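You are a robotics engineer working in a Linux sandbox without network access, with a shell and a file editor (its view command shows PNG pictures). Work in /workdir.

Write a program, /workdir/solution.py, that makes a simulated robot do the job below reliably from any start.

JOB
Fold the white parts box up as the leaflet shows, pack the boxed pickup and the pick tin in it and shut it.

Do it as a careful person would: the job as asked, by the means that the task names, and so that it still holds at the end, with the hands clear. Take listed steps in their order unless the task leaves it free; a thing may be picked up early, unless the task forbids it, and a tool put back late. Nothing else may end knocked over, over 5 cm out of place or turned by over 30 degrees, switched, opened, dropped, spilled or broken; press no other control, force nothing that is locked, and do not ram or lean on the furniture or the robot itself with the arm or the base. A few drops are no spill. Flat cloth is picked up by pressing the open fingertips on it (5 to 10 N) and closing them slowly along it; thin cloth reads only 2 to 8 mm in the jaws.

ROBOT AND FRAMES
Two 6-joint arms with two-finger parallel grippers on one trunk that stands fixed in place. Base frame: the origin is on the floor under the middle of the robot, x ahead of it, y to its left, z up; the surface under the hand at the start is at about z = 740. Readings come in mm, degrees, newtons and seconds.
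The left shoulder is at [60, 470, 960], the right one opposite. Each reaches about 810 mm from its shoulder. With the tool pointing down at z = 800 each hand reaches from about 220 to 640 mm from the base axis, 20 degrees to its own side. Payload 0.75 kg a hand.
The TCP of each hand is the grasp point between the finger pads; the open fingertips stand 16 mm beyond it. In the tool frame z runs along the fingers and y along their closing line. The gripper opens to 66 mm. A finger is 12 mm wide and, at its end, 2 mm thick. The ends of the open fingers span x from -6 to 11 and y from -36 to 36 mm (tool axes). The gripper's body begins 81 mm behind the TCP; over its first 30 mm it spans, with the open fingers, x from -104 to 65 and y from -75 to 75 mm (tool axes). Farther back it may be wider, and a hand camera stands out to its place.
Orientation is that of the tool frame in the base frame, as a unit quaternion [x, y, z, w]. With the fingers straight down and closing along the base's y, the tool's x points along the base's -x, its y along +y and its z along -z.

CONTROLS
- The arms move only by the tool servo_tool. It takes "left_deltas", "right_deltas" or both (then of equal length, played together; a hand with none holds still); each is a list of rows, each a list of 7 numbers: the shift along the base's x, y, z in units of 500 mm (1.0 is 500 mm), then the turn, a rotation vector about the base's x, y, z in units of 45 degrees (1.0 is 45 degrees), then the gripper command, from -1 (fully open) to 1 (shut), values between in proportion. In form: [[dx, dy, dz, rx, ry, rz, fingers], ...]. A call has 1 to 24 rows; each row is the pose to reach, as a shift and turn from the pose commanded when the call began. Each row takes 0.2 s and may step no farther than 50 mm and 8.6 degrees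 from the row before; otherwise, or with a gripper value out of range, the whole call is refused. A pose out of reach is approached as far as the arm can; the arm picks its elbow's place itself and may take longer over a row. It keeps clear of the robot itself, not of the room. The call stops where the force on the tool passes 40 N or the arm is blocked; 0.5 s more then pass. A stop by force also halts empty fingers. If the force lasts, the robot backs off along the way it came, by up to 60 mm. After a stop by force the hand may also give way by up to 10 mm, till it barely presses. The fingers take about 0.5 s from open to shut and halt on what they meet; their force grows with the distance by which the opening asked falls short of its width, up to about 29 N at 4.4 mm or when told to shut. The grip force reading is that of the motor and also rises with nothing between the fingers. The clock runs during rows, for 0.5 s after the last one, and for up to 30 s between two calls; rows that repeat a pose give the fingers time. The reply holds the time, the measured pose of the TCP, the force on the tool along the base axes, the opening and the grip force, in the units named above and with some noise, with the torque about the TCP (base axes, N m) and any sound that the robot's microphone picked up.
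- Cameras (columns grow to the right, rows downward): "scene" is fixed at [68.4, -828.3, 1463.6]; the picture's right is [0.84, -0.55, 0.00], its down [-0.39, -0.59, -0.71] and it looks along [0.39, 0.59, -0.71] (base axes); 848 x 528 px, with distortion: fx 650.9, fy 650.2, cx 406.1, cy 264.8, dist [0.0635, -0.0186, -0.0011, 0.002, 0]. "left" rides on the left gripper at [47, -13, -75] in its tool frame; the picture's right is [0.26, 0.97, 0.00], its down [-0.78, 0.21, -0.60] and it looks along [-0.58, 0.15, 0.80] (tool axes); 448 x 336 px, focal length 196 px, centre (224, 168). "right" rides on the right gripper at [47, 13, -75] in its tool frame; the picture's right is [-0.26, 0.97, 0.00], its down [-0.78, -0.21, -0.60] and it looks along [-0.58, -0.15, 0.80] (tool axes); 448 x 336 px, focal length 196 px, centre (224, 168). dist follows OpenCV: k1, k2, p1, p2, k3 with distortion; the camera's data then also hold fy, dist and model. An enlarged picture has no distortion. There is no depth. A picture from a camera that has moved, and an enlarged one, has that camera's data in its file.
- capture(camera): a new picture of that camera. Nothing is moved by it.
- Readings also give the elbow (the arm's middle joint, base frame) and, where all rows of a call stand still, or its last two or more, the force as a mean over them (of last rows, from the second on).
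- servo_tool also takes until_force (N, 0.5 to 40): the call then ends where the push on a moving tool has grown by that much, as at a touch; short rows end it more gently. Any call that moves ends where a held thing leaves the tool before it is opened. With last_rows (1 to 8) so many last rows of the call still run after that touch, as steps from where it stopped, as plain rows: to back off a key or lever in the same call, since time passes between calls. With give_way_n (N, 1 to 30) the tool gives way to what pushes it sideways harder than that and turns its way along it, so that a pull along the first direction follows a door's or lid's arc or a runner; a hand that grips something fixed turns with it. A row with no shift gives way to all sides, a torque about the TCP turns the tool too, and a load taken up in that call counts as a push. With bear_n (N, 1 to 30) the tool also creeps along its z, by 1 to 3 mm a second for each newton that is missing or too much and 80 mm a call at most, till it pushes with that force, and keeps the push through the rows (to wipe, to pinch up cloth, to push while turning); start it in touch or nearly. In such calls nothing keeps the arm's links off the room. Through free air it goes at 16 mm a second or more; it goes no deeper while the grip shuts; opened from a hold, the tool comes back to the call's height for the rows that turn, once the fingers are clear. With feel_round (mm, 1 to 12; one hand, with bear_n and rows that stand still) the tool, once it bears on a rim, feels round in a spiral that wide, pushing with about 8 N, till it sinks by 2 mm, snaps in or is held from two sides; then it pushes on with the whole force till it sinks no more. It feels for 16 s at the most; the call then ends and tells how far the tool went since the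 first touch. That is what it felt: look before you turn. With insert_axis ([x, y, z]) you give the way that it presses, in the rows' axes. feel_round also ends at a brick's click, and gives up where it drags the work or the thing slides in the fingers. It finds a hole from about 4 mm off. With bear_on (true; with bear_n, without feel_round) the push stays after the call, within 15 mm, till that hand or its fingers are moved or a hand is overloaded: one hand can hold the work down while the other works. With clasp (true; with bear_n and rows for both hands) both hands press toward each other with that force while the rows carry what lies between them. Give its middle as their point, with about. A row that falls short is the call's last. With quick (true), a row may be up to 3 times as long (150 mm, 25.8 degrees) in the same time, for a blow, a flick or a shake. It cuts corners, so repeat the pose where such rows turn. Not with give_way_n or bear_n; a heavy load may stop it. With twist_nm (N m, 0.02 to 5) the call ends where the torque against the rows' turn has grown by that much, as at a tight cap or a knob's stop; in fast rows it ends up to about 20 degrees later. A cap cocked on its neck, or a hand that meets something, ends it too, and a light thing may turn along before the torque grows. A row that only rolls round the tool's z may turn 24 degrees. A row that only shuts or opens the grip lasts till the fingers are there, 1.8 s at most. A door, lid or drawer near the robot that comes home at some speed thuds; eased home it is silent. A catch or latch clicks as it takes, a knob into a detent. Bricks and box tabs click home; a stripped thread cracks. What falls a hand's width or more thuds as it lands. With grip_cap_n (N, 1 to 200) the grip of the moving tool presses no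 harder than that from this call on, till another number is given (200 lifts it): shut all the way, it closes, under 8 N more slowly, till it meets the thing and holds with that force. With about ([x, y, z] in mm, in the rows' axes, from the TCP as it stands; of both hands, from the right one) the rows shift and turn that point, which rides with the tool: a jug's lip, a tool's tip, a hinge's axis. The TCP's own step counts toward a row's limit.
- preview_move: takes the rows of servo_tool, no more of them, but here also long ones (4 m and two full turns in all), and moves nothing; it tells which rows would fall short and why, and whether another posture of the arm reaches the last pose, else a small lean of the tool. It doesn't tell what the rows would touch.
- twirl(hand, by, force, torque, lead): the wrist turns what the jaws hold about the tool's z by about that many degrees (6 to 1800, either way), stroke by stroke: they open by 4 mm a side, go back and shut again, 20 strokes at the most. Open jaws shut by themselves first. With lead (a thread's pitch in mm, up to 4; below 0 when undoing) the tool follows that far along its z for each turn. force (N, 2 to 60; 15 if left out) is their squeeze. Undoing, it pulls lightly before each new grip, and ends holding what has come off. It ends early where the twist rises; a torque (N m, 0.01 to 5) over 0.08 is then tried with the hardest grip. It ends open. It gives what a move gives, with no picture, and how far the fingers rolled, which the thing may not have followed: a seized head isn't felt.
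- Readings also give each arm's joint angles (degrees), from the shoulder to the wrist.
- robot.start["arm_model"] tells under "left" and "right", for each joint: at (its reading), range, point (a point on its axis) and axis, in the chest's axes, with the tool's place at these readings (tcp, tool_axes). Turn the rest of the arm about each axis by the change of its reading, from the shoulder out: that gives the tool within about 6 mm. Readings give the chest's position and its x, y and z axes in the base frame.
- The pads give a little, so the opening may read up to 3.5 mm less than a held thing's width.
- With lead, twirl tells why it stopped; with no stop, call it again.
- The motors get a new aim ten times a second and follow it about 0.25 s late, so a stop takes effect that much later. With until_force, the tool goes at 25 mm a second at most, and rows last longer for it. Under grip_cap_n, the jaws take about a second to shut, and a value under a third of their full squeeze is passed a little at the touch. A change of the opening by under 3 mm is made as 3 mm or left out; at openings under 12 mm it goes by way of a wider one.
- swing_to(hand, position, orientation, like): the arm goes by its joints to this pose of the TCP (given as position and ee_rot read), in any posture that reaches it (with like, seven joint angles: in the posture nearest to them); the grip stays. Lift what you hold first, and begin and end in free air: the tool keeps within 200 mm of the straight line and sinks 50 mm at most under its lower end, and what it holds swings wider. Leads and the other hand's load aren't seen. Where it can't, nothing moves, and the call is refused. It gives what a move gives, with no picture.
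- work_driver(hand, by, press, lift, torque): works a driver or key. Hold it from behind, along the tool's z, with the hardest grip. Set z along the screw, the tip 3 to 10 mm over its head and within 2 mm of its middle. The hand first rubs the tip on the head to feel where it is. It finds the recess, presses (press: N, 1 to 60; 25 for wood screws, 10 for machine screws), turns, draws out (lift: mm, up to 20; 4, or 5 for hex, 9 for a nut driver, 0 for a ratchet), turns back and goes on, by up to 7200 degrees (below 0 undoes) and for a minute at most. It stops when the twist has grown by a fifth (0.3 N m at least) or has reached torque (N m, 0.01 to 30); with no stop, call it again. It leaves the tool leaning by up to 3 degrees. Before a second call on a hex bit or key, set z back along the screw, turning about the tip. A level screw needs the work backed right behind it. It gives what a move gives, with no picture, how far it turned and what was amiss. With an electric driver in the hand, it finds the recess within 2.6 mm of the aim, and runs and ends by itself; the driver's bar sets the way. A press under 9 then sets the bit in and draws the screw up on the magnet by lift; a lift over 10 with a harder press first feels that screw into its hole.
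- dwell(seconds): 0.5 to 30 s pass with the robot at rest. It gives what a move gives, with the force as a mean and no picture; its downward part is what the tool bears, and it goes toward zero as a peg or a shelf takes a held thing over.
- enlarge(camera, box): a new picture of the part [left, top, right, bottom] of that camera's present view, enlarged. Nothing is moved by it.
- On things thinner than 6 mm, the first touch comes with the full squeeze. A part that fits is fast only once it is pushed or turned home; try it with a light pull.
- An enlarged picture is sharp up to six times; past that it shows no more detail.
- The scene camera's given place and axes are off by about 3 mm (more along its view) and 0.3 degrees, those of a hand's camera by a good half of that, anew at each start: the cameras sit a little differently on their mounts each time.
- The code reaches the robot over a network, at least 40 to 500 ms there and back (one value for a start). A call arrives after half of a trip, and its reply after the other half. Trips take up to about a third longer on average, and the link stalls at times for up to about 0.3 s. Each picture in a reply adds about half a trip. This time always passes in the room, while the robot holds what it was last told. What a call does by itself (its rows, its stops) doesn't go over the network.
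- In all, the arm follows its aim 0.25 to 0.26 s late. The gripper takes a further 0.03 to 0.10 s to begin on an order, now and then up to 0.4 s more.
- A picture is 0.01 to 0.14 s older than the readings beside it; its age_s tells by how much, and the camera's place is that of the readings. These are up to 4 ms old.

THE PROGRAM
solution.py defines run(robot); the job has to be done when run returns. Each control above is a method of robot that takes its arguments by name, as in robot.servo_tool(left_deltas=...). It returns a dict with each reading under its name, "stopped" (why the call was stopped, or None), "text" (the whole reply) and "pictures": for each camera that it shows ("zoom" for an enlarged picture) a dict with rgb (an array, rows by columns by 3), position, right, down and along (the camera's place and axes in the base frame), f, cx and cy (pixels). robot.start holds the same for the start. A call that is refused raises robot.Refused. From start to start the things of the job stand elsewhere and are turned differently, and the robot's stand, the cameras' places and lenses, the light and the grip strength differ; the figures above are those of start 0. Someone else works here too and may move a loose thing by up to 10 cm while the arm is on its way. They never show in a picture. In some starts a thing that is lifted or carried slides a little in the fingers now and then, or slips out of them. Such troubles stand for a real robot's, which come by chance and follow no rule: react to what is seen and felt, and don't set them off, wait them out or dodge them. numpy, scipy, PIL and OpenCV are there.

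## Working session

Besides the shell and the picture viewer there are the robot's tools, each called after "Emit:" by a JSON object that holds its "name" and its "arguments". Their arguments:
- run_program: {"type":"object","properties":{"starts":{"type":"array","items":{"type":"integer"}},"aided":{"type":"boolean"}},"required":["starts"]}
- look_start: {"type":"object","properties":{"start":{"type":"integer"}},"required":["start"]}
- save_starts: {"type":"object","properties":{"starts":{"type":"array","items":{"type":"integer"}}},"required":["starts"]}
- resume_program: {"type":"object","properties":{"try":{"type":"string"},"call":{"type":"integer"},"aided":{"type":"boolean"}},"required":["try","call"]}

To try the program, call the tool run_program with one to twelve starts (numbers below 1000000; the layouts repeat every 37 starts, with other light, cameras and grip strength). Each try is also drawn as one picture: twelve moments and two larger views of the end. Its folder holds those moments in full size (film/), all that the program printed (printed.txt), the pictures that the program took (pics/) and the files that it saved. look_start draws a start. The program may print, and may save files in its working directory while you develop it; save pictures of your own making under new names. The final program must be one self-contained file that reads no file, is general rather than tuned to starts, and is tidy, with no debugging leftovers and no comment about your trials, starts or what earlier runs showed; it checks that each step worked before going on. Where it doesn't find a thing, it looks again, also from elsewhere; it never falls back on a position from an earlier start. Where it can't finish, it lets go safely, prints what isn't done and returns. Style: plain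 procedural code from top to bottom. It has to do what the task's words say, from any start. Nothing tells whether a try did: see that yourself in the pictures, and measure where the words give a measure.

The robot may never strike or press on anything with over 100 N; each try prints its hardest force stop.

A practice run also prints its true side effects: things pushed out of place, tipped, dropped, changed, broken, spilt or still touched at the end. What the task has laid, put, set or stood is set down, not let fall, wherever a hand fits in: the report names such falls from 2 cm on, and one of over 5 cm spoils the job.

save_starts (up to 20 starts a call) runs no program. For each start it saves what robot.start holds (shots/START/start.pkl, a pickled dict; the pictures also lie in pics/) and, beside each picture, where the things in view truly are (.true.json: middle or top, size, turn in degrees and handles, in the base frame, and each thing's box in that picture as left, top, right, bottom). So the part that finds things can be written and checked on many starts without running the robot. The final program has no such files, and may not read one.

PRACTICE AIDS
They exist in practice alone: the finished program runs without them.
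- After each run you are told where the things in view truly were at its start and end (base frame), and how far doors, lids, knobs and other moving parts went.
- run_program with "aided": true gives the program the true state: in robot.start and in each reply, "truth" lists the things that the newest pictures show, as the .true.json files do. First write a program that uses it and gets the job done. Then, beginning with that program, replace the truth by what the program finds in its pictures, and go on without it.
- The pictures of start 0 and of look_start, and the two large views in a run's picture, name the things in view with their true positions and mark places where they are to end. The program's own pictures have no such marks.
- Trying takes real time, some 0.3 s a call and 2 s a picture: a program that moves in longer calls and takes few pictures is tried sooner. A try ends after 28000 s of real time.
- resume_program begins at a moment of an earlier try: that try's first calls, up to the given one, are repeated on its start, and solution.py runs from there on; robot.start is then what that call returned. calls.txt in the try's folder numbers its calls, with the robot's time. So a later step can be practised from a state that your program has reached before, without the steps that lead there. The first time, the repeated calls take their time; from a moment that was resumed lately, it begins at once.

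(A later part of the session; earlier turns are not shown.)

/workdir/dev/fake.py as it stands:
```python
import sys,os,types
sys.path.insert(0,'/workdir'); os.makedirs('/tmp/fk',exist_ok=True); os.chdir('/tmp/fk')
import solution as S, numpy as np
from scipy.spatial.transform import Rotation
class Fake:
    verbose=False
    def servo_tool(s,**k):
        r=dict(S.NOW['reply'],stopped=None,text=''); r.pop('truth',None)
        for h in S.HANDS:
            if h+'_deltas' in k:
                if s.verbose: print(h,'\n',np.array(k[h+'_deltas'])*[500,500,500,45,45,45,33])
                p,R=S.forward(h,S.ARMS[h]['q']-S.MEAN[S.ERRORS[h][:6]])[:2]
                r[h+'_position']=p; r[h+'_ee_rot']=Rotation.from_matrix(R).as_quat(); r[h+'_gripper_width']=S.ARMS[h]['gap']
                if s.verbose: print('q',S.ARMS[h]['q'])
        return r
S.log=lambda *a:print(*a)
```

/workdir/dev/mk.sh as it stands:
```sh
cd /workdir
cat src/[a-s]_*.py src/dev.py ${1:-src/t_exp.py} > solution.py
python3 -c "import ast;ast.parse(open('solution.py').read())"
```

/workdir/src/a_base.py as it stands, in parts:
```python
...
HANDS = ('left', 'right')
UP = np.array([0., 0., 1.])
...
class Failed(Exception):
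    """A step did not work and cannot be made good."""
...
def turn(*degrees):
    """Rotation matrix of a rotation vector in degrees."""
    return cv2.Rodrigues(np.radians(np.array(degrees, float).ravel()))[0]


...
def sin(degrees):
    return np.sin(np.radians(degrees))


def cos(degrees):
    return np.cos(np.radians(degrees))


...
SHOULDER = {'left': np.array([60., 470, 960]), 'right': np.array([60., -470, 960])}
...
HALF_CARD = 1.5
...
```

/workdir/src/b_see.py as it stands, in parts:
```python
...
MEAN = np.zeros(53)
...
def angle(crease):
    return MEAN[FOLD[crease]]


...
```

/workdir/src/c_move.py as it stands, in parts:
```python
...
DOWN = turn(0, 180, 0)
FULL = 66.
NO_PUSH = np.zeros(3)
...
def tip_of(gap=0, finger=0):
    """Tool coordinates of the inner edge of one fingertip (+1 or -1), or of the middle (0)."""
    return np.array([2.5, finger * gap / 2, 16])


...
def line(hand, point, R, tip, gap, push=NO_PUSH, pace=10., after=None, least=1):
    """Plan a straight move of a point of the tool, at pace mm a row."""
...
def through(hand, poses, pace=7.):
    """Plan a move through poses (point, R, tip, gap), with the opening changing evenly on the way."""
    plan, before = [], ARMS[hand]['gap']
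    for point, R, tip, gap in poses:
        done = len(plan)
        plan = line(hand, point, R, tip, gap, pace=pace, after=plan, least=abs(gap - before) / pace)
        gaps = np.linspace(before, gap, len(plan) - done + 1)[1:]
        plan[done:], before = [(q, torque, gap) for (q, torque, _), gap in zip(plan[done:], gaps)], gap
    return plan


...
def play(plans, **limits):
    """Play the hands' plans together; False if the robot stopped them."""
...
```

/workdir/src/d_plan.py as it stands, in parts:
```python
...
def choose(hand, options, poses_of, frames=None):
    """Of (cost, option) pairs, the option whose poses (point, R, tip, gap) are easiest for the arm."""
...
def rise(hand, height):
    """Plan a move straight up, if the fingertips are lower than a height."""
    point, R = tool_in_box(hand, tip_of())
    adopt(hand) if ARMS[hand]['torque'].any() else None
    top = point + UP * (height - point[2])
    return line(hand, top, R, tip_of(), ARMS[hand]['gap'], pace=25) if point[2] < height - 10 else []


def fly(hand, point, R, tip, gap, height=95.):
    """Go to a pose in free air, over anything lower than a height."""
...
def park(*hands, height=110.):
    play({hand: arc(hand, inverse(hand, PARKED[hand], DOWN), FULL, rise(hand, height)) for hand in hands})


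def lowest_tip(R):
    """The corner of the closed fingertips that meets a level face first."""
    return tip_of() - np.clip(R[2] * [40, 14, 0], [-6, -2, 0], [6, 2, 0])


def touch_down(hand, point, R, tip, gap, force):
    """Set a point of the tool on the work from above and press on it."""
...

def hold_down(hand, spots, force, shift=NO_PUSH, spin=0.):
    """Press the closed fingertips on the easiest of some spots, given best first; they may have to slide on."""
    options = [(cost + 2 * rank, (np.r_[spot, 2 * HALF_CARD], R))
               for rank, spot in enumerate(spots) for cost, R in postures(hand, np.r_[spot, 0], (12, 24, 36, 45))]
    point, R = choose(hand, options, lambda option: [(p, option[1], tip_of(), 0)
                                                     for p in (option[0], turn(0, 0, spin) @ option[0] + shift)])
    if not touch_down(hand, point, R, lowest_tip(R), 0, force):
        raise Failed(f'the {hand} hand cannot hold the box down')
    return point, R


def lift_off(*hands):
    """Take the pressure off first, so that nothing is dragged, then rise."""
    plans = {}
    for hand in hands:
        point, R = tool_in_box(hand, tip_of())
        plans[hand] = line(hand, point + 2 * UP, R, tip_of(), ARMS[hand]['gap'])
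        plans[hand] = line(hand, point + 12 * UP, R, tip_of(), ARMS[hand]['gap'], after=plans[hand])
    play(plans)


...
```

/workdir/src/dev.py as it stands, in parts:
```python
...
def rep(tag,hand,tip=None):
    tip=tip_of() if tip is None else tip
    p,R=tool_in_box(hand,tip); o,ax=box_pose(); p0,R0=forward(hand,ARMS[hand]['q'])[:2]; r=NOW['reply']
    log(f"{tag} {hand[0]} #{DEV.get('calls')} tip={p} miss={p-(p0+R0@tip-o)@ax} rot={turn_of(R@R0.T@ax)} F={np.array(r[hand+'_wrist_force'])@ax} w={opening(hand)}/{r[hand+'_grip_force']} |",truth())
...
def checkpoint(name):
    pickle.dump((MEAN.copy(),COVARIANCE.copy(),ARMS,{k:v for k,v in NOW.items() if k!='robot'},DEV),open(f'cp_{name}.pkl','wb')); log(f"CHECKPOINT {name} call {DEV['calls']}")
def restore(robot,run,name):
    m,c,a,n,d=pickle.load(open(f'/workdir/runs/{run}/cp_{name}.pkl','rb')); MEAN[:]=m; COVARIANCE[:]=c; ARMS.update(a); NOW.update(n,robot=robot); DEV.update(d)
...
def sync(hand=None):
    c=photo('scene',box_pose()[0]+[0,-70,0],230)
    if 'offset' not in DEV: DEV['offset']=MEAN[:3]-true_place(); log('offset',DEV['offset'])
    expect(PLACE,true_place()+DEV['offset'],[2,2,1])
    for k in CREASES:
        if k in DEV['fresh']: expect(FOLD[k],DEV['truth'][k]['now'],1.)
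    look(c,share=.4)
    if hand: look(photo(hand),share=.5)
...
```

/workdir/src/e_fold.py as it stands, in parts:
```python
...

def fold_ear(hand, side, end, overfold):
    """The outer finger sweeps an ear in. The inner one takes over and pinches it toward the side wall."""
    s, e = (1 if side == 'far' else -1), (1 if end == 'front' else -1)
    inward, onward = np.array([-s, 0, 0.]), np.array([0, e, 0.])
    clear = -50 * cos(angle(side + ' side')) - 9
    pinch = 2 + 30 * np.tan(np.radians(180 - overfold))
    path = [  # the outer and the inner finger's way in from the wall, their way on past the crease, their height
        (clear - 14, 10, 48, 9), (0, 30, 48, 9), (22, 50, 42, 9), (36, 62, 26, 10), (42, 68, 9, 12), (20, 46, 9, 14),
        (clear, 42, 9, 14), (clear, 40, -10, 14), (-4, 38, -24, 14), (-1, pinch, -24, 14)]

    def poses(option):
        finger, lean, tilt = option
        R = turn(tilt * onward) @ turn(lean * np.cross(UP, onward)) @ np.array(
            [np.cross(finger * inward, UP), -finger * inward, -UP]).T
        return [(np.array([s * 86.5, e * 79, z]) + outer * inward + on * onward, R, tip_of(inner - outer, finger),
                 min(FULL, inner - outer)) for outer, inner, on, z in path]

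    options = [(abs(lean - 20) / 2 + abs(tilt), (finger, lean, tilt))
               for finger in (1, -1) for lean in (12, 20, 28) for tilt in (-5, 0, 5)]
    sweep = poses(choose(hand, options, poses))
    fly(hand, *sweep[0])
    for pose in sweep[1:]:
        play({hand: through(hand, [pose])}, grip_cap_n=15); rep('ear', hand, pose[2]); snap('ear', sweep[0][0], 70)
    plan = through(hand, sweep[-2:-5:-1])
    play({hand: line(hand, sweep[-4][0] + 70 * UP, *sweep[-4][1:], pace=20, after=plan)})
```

View /tmp/m0.png

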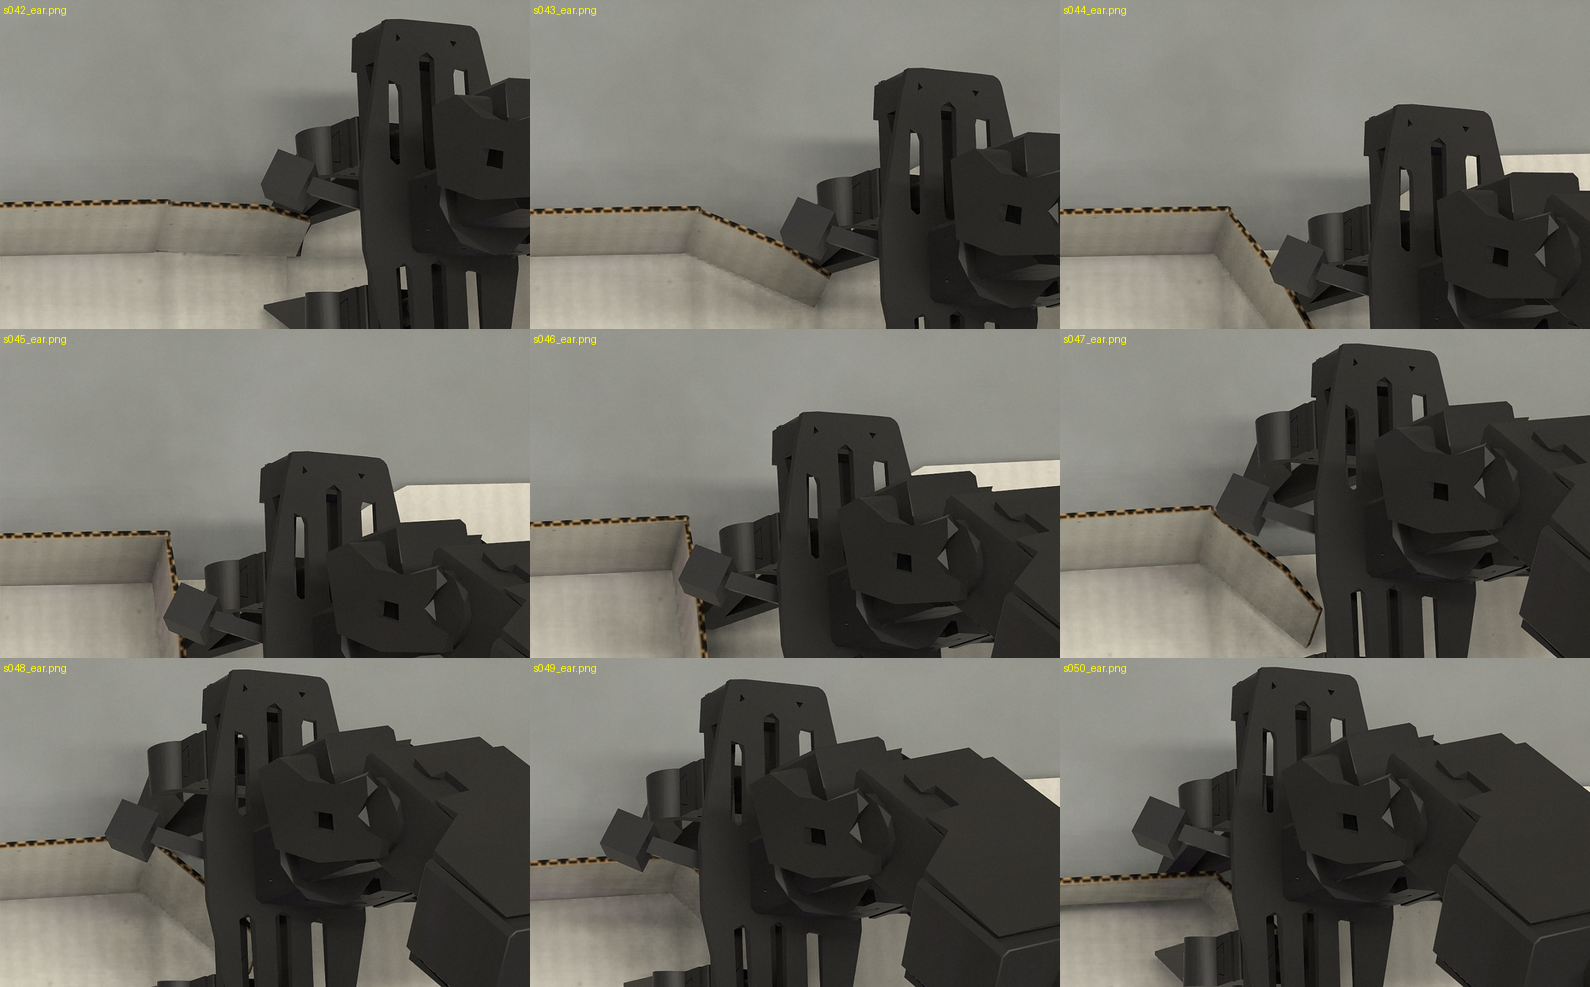

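```bash
cd /workdir; python3 - <<'EOF'
p='src/e_fold.py'; s=open(p).read()
a=s.index("def fold_ear")
s=s[:a]+'''def fold_ear(hand, side, end, overfold):
    """Low down, the outer finger sweeps an ear in; then the inner one pinches it on toward the side wall."""
    s, e = (1 if side == 'far' else -1), (1 if end == 'front' else -1)
    inward, onward = np.array([-s, 0, 0.]), np.array([0, e, 0.])
    fold = angle(f'{side} {end} ear')

    def pose(option, fold, outer, gap=None, force=0.):
        """One finger's corner on the ear's outer face; the inner one has the other outside the wall."""
        finger, lean = option
        along, across = sin(fold) * inward + cos(fold) * onward, cos(fold) * inward - sin(fold) * onward
        point = np.array([s * 86.5, e * 79, 10 if outer else 14]) + 44 * along - HALF_CARD * across
        gap = gap or min(FULL, 44 * sin(fold) + np.interp(fold, [100, 130], [22, 4]))
        R = turn((4 if outer else -4) * np.cross(inward, UP)) @ turn(lean * np.cross(UP, onward)) @ np.array(
            [np.cross(finger * inward, UP), -finger * inward, -UP]).T
        tip = tip_of(gap, finger if outer else -finger) - [6 * np.sign(onward @ R[:, 0]), 0, 0]
        return point, R, tip, gap, force * across

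    def poses(option):
        sweep = [pose(option, min(fold, 0) - 28, True, 42)]
        sweep += [pose(option, fold, True, 30, 3) for fold in range(0, 101, 20)]
        sweep += [pose(option, fold, True, 30) for fold in (80, 55, 30)]
        pinch = [pose(option, 20 if fold < 30 else fold - 25, False)]
        pinch += [pose(option, fold, False, force=3) for fold in np.linspace(55, overfold, 6)]
        pinch += [pose(option, fold, False) for fold in (120, 95, 70)]
        return ([sweep] if fold < 30 else []) + [pinch]

    options = [(abs(lean - 20) / 2, (finger, lean)) for finger in (1, -1) for lean in (12, 20, 28)]
    for stroke in poses(choose(hand, options, lambda option: [p[:4] for stroke in poses(option) for p in stroke[::2]])):
        fly(hand, *stroke[0][:4], height=75)
        for part in (stroke[1:3], stroke[3:5], stroke[5:7]):
            play({hand: through(hand, part)}, grip_cap_n=15); rep('ear', hand, part[-1][2])
        play({hand: through(hand, stroke[7:])})
    play({hand: rise(hand, 85)})
'''
open(p,'w').write(s)
p='src/c_move.py'; s=open(p).read()
s=s.replace('''    for point, R, tip, gap in poses:
        done = len(plan)
        plan = line(hand, point, R, tip, gap, pace=pace,''','''    for point, R, tip, gap, push in poses:
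        done = len(plan)
        plan = line(hand, point, R, tip, gap, push, pace=pace,''').replace("poses (point, R, tip, gap), with","poses (point, R, tip, gap, push), with")
open(p,'w').write(s)
p='src/d_plan.py'; s=open(p).read()
a=s.index("def hold_down"); b=s.index("def lift_off")
s=s[:a]+'''def hold_down(hand, spots, force, shift=NO_PUSH, spin=0., gap=0.):
    """Press the fingertips on the easiest of some spots, given best first; they may have to slide on."""
    options = [(4 * rank + abs(lean - 24) / 6 + abs(yaw) / 180,
                (np.r_[spot, 2 * HALF_CARD], turn(0, 0, yaw) @ turn(0, way * lean, 0) @ DOWN))
               for rank, spot in enumerate(spots) for yaw in range(-180, 180, 20)
               for lean in (12, 24, 36, 45) for way in (1, -1)
               if way * sin(yaw + MEAN[2]) * SHOULDER[hand][1] > 250]
    point, R = choose(hand, options, lambda option: [(p, option[1], tip_of(), gap)
                                                     for p in (option[0], turn(0, 0, spin) @ option[0] + shift)])
    if not touch_down(hand, point, R, lowest_tip(R), gap, force):
        raise Failed(f'the {hand} hand cannot hold the box down')
    return point, R


'''+s[b:]
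open(p,'w').write(s)
EOF
cat > src/t_exp.py <<'EOF'
def run(robot):
    restore(robot,'024_start12','sides')
    hold_down('left',[(0,60),(0,110)],15,gap=FULL)
    for side in ('far','near'): fold_ear('right',side,'back',143); sync()
    lift_off('left'); park(*HANDS); hold_down('right',[(0,-60),(0,-110)],15,gap=FULL)
    for side in ('far','near'): fold_ear('left',side,'front',143); sync()
    lift_off('right'); park(*HANDS); sync(); checkpoint('ears')
EOF
sh dev/mk.sh; cat > /tmp/a.py <<'EOF'
exec(open('/workdir/dev/fake.py').read())
S.sync=lambda *a:None; S.checkpoint=lambda *a:None; S.rep=lambda *a:None; S.snap=lambda *a:None
S.run(Fake())
EOF
cp /tmp/a.py dev/dry.py; python3 dev/dry.py
```

```text
  choose left margin 25 cost 0.4 #33
  choose right margin 25 cost 0.0 #1
  choose right margin 11 cost 4.0 #5
  choose right margin 25 cost 0.3 #17
  choose left margin 21 cost 4.0 #5
  choose left margin 18 cost 4.0 #0
```

```bash
cd /workdir; ls; ls src dev runs; wc -l src/*.py
```

```text
dev
pics
runs
shots
solution.py
src
start0
dev:
dry.py
fake.py
kin.py
last.sh
lg.sh
mk.sh
sheet.py
true_pose.npy
util.py
vis.py
xlib.py

runs:
002_start4
003_start3
004_start15
005_start12
006_start12
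007_start1
008_start12
009_start12
010_start4
011_start12
011_start4
012_start12
013_start12
014_start12
015_start12
016_start12
017_start12
018_start12
019_start12
020_start12
021_start12
022_start12
023_start12
024_start12

src:
a_base.py
b_see.py
c_move.py
d_plan.py
dev.py
e_fold.py
t_exp.py
  148 src/a_base.py
  237 src/b_see.py
  163 src/c_move.py
  144 src/d_plan.py
   71 src/dev.py
  132 src/e_fold.py
    7 src/t_exp.py
  902 total
```

```bash
cd /workdir; cat src/a_base.py src/b_see.py
```

```text
import itertools

import cv2
import numpy as np
from scipy.spatial.transform import Rotation

HANDS = ('left', 'right')
UP = np.array([0., 0., 1.])
BENCH = 740.
NOW = {}    # the robot, its last readings and what is known about the room


class Failed(Exception):
    """A step did not work and cannot be made good."""


def unit(v):
    v = np.asarray(v, float)
    return v / np.linalg.norm(v)


def turn(*degrees):
    """Rotation matrix of a rotation vector in degrees."""
    return cv2.Rodrigues(np.radians(np.array(degrees, float).ravel()))[0]


def turn_of(R):
    """Rotation vector of a rotation matrix, in degrees."""
    return Rotation.from_matrix(R).as_rotvec(degrees=True)


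def sin(degrees):
    return np.sin(np.radians(degrees))


def cos(degrees):
    return np.cos(np.radians(degrees))


# ---------------------------------------------------------------- the arms' geometry

SHOULDER = {'left': np.array([60., 470, 960]), 'right': np.array([60., -470, 960])}
JOINT_LOW = np.array([-175., -104, 2, -175, -105, -175])
JOINT_HIGH = np.array([175., 70, 178, 175, 126, 175])
FLANGE = np.array([[0., 0, 1], [0, 1, 0], [-1, 0, 0]])
UPPER_ARM, FOREARM, HAND_LENGTH = np.array([60., 0, 300]), 300., 199.8


def forward(hand, q):
    """TCP position and axes at joint angles q, then each joint's axis and a point on it."""
    waist = turn(0, 0, q[0])
    fore = waist @ turn(0, q[1] + q[2] - 90, 0)
    rolled = fore @ turn(q[3], 0, 0)
    palm = rolled @ turn(0, q[4], 0)
    shoulder = SHOULDER[hand]
    elbow = shoulder + waist @ turn(0, q[1], 0) @ UPPER_ARM
    wrist = elbow + FOREARM * fore[:, 0]
    axes = np.array([UP, waist[:, 1], waist[:, 1], fore[:, 0], rolled[:, 1], palm[:, 0]])
    points = np.array([shoulder, shoulder, elbow, wrist, wrist, wrist])
    return wrist + HAND_LENGTH * palm[:, 0], palm @ turn(q[5], 0, 0) @ FLANGE, axes, points


def inverse(hand, p, R):
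    """Joint angles for a TCP pose, elbow up and wrist bent down; None if it is too far."""
    w = p - HAND_LENGTH * R[:, 2] - SHOULDER[hand]
    d, a = np.linalg.norm(w), np.linalg.norm(UPPER_ARM)
    if d >= a + FOREARM:
        return None
    rise = np.arcsin(w[2] / d)
    upper = rise + np.arccos((a * a + d * d - FOREARM ** 2) / (2 * a * d)) + np.arctan2(UPPER_ARM[0], UPPER_ARM[2])
    lower = rise - np.arccos((FOREARM ** 2 + d * d - a * a) / (2 * FOREARM * d))
    q = np.degrees([np.arctan2(w[1], w[0]), np.pi / 2 - upper, upper - lower])
    M = (turn(0, 0, q[0]) @ turn(0, q[1] + q[2] - 90, 0)).T @ R @ FLANGE.T
    wrist = [np.arctan2(M[1, 0], -M[2, 0]), np.arccos(np.clip(M[0, 0], -1, 1)), np.arctan2(M[0, 1], M[0, 2])]
    return np.r_[q, np.degrees(wrist)]


def read_pose(reply, hand):
    return np.array(reply[hand + '_position'], float), Rotation.from_quat(reply[hand + '_ee_rot']).as_matrix()


# ---------------------------------------------------------------- the blank's geometry
# Box frame: origin on the bench under the floor's middle, u across the blank, v toward the
# front wall, z up. Panel: parent, point on the crease, its axis, outline, which edges are cut.

HALF_CARD = 1.5


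def make_panels():
    panels = {'floor': (None, None, None, [(86.5, -81.6), (86.5, 81.6), (-86.5, 81.6), (-86.5, -81.6)], [])}
    for name, parent, v, half, cuts in (
            ('front', 'floor', 81.6, [(88, 81.6), (88, 132.5)], [0, 2]),
            ('top', 'front', 132.5, [(88, 132.5), (84, 139.5)], []),
            ('inner', 'top', 139.5, [(84, 139.5), (81, 189.3)], [0, 2]),
            ('back', 'floor', -81.6, [(87, -81.6), (87, -134)], [0, 2]),
            ('lid', 'back', -134, [(82.5, -134), (82.5, -287)], []),
            ('flap', 'lid', -287, [(77.7, -288.5), (66, -331.7)], [0, 1, 2])):
        panels[name] = (parent, (0, v), (np.sign(v), 0), half + [(-a, b) for a, b in half[::-1]], cuts)
    for side, s in (('far', 1), ('near', -1)):
        wall = [(86.5, -79), (138.2, -79), (138.2, 79), (86.5, 79)]
        ear = [(136.3, 79), (136.3, 118.7), (126.7, 138.6), (90, 138.6), (90, 79)]
        wing = [(82.5, -139), (91, -142), (99, -148), (108, -157), (126.5, -188), (126.5, -265), (82.5, -281.5)]
        panels[side + ' side'] = ('floor', (s * 86.5, 0), (0, -s), [(s * u, v) for u, v in wall], [1])
        for end, e in (('front', 1), ('back', -1)):
            outline = [(s * u, e * v) for u, v in ear]
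            panels[f'{side} {end} ear'] = (side + ' side', (0, e * 79), (e, 0), outline, [0, 1, 2, 3])
        panels[side + ' wing'] = ('lid', (s * 82.5, 0), (0, -s), [(s * u, v) for u, v in wing], range(6))
    return panels


PANELS = make_panels()
CREASES = list(PANELS)[1:]


def make_edge_points():
    """Points along the cut edges of the flat blank: panel, place, tangent, outward normal."""
    lines = [(name, poly[c], poly[(c + 1) % len(poly)], np.mean(poly, 0))
             for name, (_, _, _, poly, cuts) in PANELS.items() for c in cuts]
    for s in (1, -1):
        lines += [('floor', (s * 29.3, 73), (s * 66.3, 73), (0, 0)),
                  ('floor', (s * 29.3, 77.7), (s * 66.3, 77.7), (0, 100)),
                  ('inner', (0, 189.3), (s * 30.3, 189.3), (0, 0)),
                  ('inner', (s * 30.3, 192.3), (s * 64.3, 192.3), (0, 0)),
                  ('inner', (s * 64.3, 189.3), (s * 81, 189.3), (0, 0))]
    points = []
    for name, a, b, inside in lines:
        a, b, inside = np.r_[a, 0.], np.r_[b, 0.], np.r_[inside, 0.]
        length, along = np.linalg.norm(b - a), unit(b - a)
        out = np.cross(along, UP) * np.sign(np.cross(along, UP) @ (a - inside))
        for d in np.linspace(2.5, length - 2.5, max(2, int(length / 4))):
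            points.append((name, a + d * along, along, out))
    return [np.array(column) for column in zip(*points)]


EDGE_PANEL, EDGE_PLACE, EDGE_ALONG, EDGE_OUT = make_edge_points()


def panel_frames(angles):
    """For each panel, the rotation and shift that take its flat places to the box frame."""
    frames = {'floor': (np.eye(3), HALF_CARD * UP)}
    for name, angle in zip(CREASES, angles):
        parent, point, axis, _, _ = PANELS[name]
        R, point = turn(axis[0] * angle, axis[1] * angle, 0), np.r_[point, 0]
        above, shift = frames[parent]
        frames[name] = (above @ R, shift + above @ (point - R @ point))
    return frames


# ---------------------------------------------------------------- seeing the blank
# One Kalman filter holds the blank's place, its creases, each arm's joint and camera errors and
# the scene camera's error. Pictures correct it through the blank's cut edges.

PLACE = np.arange(3)
FOLD = {name: 3 + i for i, name in enumerate(CREASES)}
ERRORS = {'left': np.arange(17, 29), 'right': np.arange(29, 41), 'scene': np.arange(41, 47)}
JITTER = np.arange(47, 53)
ARM_SPREAD = [1.2, .5, .5, 3, 3, 3] + [2] * 3 + [.2] * 3
MEAN = np.zeros(53)
COVARIANCE = np.diag(np.square([30, 30, 5] + [.05] * 14 + ARM_SPREAD * 2 + [4] * 3 + [.3] * 3 + [1] * 6))


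def expect(index, value, spread):
    """Forget what was known about some of the filter's values."""
    index = np.atleast_1d(index)
    if value is not None:
        MEAN[index] = value
    COVARIANCE[index, :] = COVARIANCE[:, index] = 0
    COVARIANCE[index, index] = np.square(spread)


def angle(crease):
    return MEAN[FOLD[crease]]


def box_pose(x=MEAN):
    return np.array([x[0], x[1], BENCH]), turn(0, 0, x[2])


def camera_axes(picture):
    return np.array(picture['position'], float), np.array([picture[k] for k in ('right', 'down', 'along')], float).T


def camera_pose(picture, x=MEAN):
    """True place and axes of a picture's camera, in the base frame."""
    camera = picture['camera']
    error = x[ERRORS[camera]]
    if camera == 'scene':
        eye, R = camera_axes(picture)
        return eye + error[:3], turn(error[3:]) @ R
    p, R = forward(camera, picture['joints'] + error[:6])[:2]
    place, axes = NOW['mount'][camera]
    return p + R @ (place + error[6:9]), R @ turn(error[9:]) @ axes


def pixels(picture, seen):
    """Pixels of points given in the camera's axes."""
    depth = np.maximum(seen[..., 2], 1e-3)
    x, y = seen[..., 0] / depth, seen[..., 1] / depth
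    if picture.get('dist') is not None:
        k1, k2, p1, p2, k3 = picture['dist']
        r2 = np.minimum(x * x + y * y, 2)
        gain = 1 + r2 * (k1 + r2 * (k2 + r2 * k3))
        x, y = x * gain + 2 * p1 * x * y + p2 * (r2 + 2 * x * x), y * gain + p1 * (r2 + 2 * y * y) + 2 * p2 * x * y
    return np.stack([picture['cx'] - .5 + picture['f'] * x,
                     picture['cy'] - .5 + picture.get('fy', picture['f']) * y], -1)


def project(picture, points):
    eye, R = camera_pose(picture)
    return pixels(picture, (points - eye) @ R)


def sample(image, xy):
    xy = np.asarray(xy, np.float32)
    rows = xy.reshape(-1, xy.shape[-2], 2)
    return cv2.remap(image, rows[..., 0], rows[..., 1], cv2.INTER_LINEAR).reshape(xy.shape[:-1] + image.shape[2:])


def prepare(picture, camera):
    """Add the joint readings, a grey image and a mask of what the dark robot leaves free."""
    picture = dict(picture, camera=camera)
    if camera != 'scene':
        (eye, R), (place, axes) = camera_axes(picture), NOW['mount'][camera]
        picture['joints'] = inverse(camera, eye - R @ axes.T @ place, R @ axes.T)
    rgb = np.asarray(picture['rgb'], np.float32)
    white = np.percentile(rgb.min(2), 95)
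    picture['grey'] = cv2.GaussianBlur(rgb.min(2), (0, 0), .7) / white
    dark = cv2.morphologyEx(np.uint8(rgb.max(2) < .3 * white), cv2.MORPH_OPEN, np.ones((9, 9), np.uint8))
    picture['free'] = np.pad(1. - cv2.dilate(dark, np.ones((9, 9), np.uint8))[2:-2, 2:-2], 2).astype(np.float32)
    return picture


def photo(camera, middle=None, half=0):
    """A picture; of the scene camera, enlarged round a point if one is given."""
    if middle is None:
        reply = NOW['robot'].capture(camera=camera)
        note(reply)  # DEV
        return prepare(reply['pictures'][camera], camera)
    corners = project(NOW['overview'], middle + half * np.array([(a, b, 0) for a in (-1, 1) for b in (-1, 1)]))
    centre, size = corners.mean(0), np.array(NOW['overview']['grey'].shape[::-1])
    extent = size * min(1, (np.ptp(corners, axis=0) / size).max())
    corner = np.clip(centre - extent / 2, 0, size - extent)
    reply = NOW['robot'].enlarge(camera='scene', box=[int(v) for v in np.r_[corner, corner + extent]])
    note(reply)  # DEV
    return prepare(reply['pictures']['zoom'], 'scene')


def view_of(picture, x):
    """The camera's place and axes in the box frame, and the panels' frames, by the values x."""
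    (eye, R), (origin, axes) = camera_pose(picture, x), box_pose(x)
    return (eye - origin) @ axes + x[JITTER[:3]], turn(x[JITTER[3:]]) @ axes.T @ R, panel_frames(x[3:17])


def edge_points(eye, frames):
    """The edge points on the faces that look at the eye, with tangent, outward and face normal."""
    place, along, out, face = np.zeros((4,) + EDGE_PLACE.shape)
    for name, (R, shift) in frames.items():
        own = EDGE_PANEL == name
        place[own], face[own] = EDGE_PLACE[own] @ R.T + shift, R[:, 2]
        along[own], out[own] = EDGE_ALONG[own] @ R.T, EDGE_OUT[own] @ R.T
    face *= np.sign(((eye - place) * face).sum(1))[:, None]
    return place + HALF_CARD * face, along, out, face


def hidden(points, eye, frames):
    """Which edge points lie behind another panel."""
    covered = np.zeros(len(points), bool)
    for name, (R, shift) in frames.items():
        a, e = (points - shift) @ R, (eye - shift) @ R
        part = a[:, 2] / (a[:, 2] - e[2] + 1e-9)
        crossing = a[:, :2] + part[:, None] * (e - a)[:, :2]
        poly = np.array(PANELS[name][3], float)
        normal = (np.roll(poly, -1, 0) - poly)[:, ::-1] * [1, -1]
        normal *= (np.sign(((poly - poly.mean(0)) * normal).sum(1)) / np.linalg.norm(normal, axis=1))[:, None]
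        outside = (crossing @ normal.T - (poly * normal).sum(1)).max(1)
        covered |= (part > 0) & (part < 1) & (outside < 2.5) & (EDGE_PANEL != name)
    return covered


def edges_in_view(picture, x, panels):
    """Numbers, pixels and outward image normals of those edge points of some panels that should show."""
    eye, R, frames = view_of(picture, x)
    place, along, out, face = edge_points(eye, frames)
    seen = (place - eye) @ R
    at = pixels(picture, seen)
    normal = (pixels(picture, seen + along @ R) - at)[:, ::-1] * [1, -1]
    normal *= np.sign((normal * (pixels(picture, seen + out @ R) - at)).sum(1))[:, None]
    normal /= np.linalg.norm(normal, axis=1)[:, None] + 1e-9
    facing = ((eye - place) * face).sum(1) > .06 * np.linalg.norm(seen, axis=1)
    free = sample(picture['free'], np.clip(at, -9, 9999)[None])[0] > .99
    shown = np.nonzero(np.isin(EDGE_PANEL, panels) & (seen[:, 2] > 15) & facing & free & ~hidden(place, eye, frames))[0]
    return shown, at[shown], normal[shown]


def drops(picture, at, normal, offsets):
    """How much the grey falls outward at some offsets along each point's normal."""
    line = at[:, None] + np.asarray(offsets)[:, None] * normal[:, None]
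    along = normal[:, None, ::-1] * [1, -1]
    inside, outside = [sum(sample(picture['grey'], line + s * normal[:, None] + k * along) for k in (-1, 0, 1)) / 3
                       for s in (-1, 1)]
    return (inside - outside) * (inside > .45) * (sample(picture['free'], line) > .99)


def match(picture, at, normal, reach):
    """Offset of the nearest clear edge along each normal, and whether there is one."""
    offsets = np.arange(-reach - .5, reach + .6, .5)
    drop = drops(picture, at, normal, offsets)
    before, middle, after = drop[:, :-2], drop[:, 1:-1], drop[:, 2:]
    peak = (middle >= before) & (middle > after) & (middle > .045) & (before > 0) & (after > 0)
    score = peak * np.minimum(middle, .15) * np.exp(-.7 * (offsets[1:-1] / reach) ** 2)
    best = np.arange(len(at)), score.argmax(1)
    shift = .25 * (before - after)[best] / np.minimum((before - 2 * middle + after)[best], -1e-6)
    return offsets[1:-1][best[1]] + shift, score[best] > 0


def fit_edges(picture, start, panels, reach):
    """Iterated Kalman update from the values start; gives values, covariance and what matched."""
    used = np.r_[PLACE, 3:17, ERRORS[picture['camera']], JITTER]
    prior = np.linalg.inv(COVARIANCE)
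    x = start.copy()
    for reach in [r for r in (18, 12, 8, 5, 3, 2) if r <= reach]:
        shown, at, normal = edges_in_view(picture, x, panels)
        if len(shown) < 10:
            return start, COVARIANCE.copy(), shown, np.zeros(len(shown), bool)
        offset, found = match(picture, at, normal, reach)
        J = np.zeros((len(shown), len(x)))
        for i in used:
            eye, R, frames = view_of(picture, x + .05 * np.eye(len(x))[i])
            J[:, i] = ((pixels(picture, (edge_points(eye, frames)[0][shown] - eye) @ R) - at) * normal).sum(1) / .05
        step, scale = np.zeros(len(x)), max(reach / 4, .5)
        for _ in range(8):
            weight = found / (1 + ((offset - J @ step) / scale) ** 2) ** 2 / (4 * scale ** 2)
            covariance = np.linalg.inv(prior + J.T @ (J * weight[:, None]))
            step = covariance @ (J.T @ (weight * offset) - prior @ (x - MEAN))
        x += step
        good = found & (np.abs(offset - J @ step) < 1.2)
    return x, covariance, shown, good


def scan(picture, x, panels, choices, keep=1, width=3):
    """The few combinations of choices (index: values) that put most edge points near edges."""
    tries, scores = [], []
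    for values in itertools.product(*choices.values()):
        tries.append(x.copy())
        tries[-1][list(choices)] = values
        shown, at, normal = edges_in_view(picture, tries[-1], panels)
        offsets = np.arange(-width, width + 1.)
        near = (drops(picture, at, normal, offsets) if len(shown) else np.zeros((0, len(offsets)))).clip(0, .15)
        scores.append(((near * (1 - .3 * (offsets / width) ** 2)).max(1) - .05).sum())
    return [tries[i] for i in np.argsort(scores)[::-1][:keep]]


def carried_by(crease):
    """A crease's panel and all panels that hang on it."""
    return [crease] + [name for child in CREASES if PANELS[child][0] == crease for name in carried_by(child)]


def look(picture, moved=0., unsure=None, share=.6):
    """Correct the filter by a picture; False, with nothing changed, if the blank does not fit it.
    The blank may have moved by some mm, and unsure gives a range of angles for some creases."""
    before, camera, unsure = (MEAN.copy(), COVARIANCE.copy()), picture['camera'], unsure or {}
    expect(JITTER, 0, [.3] * 3 + [.02] * 3 if camera == 'scene' else [.4] * 3 + [.12] * 3)
    COVARIANCE[PLACE, PLACE] += np.square([moved, moved, moved / 3])
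    for crease, (low, high) in unsure.items():
        expect(FOLD[crease], np.clip(angle(crease), low, high), (high - low) / 3)
    sure = [name for name in PANELS if not any(name in carried_by(crease) for crease in unsure)]
    starts = [MEAN]
    wrist = ERRORS[camera][3:6]
    if camera != 'scene' and COVARIANCE[wrist[0], wrist[0]] > 2:
        starts = scan(picture, MEAN, sure, dict(zip(wrist, [range(-6, 7, 2)] * 2 + [(-4, 0, 4)])), 3, 5)
    elif moved > 3:
        steps = np.arange(-round(moved / 2.5), round(moved / 2.5) + 1) * 5.
        starts = [MEAN] + scan(picture, MEAN, sure, {0: MEAN[0] + steps, 1: MEAN[1] + steps}, 2, 4)
    x = max((fit_edges(picture, start, sure, 12) for start in starts), key=lambda fit: fit[3].sum())[0]
    for crease in sorted(unsure, key=CREASES.index):
        own = [name for name in carried_by(crease)
               if not any(name in carried_by(other) for other in unsure if other in carried_by(crease)[1:])]
        x = scan(picture, x, own, {FOLD[crease]: np.arange(unsure[crease][0], unsure[crease][1] + 1, 2.)})[0]
    x, covariance, shown, good = fit_edges(picture, x, list(PANELS), 5)
    show_fit(picture, x, shown, good)  # DEV
    fits = good.sum() >= max(30, share * len(shown))
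    MEAN[:], COVARIANCE[:] = (x, covariance) if fits else before
    return fits
```

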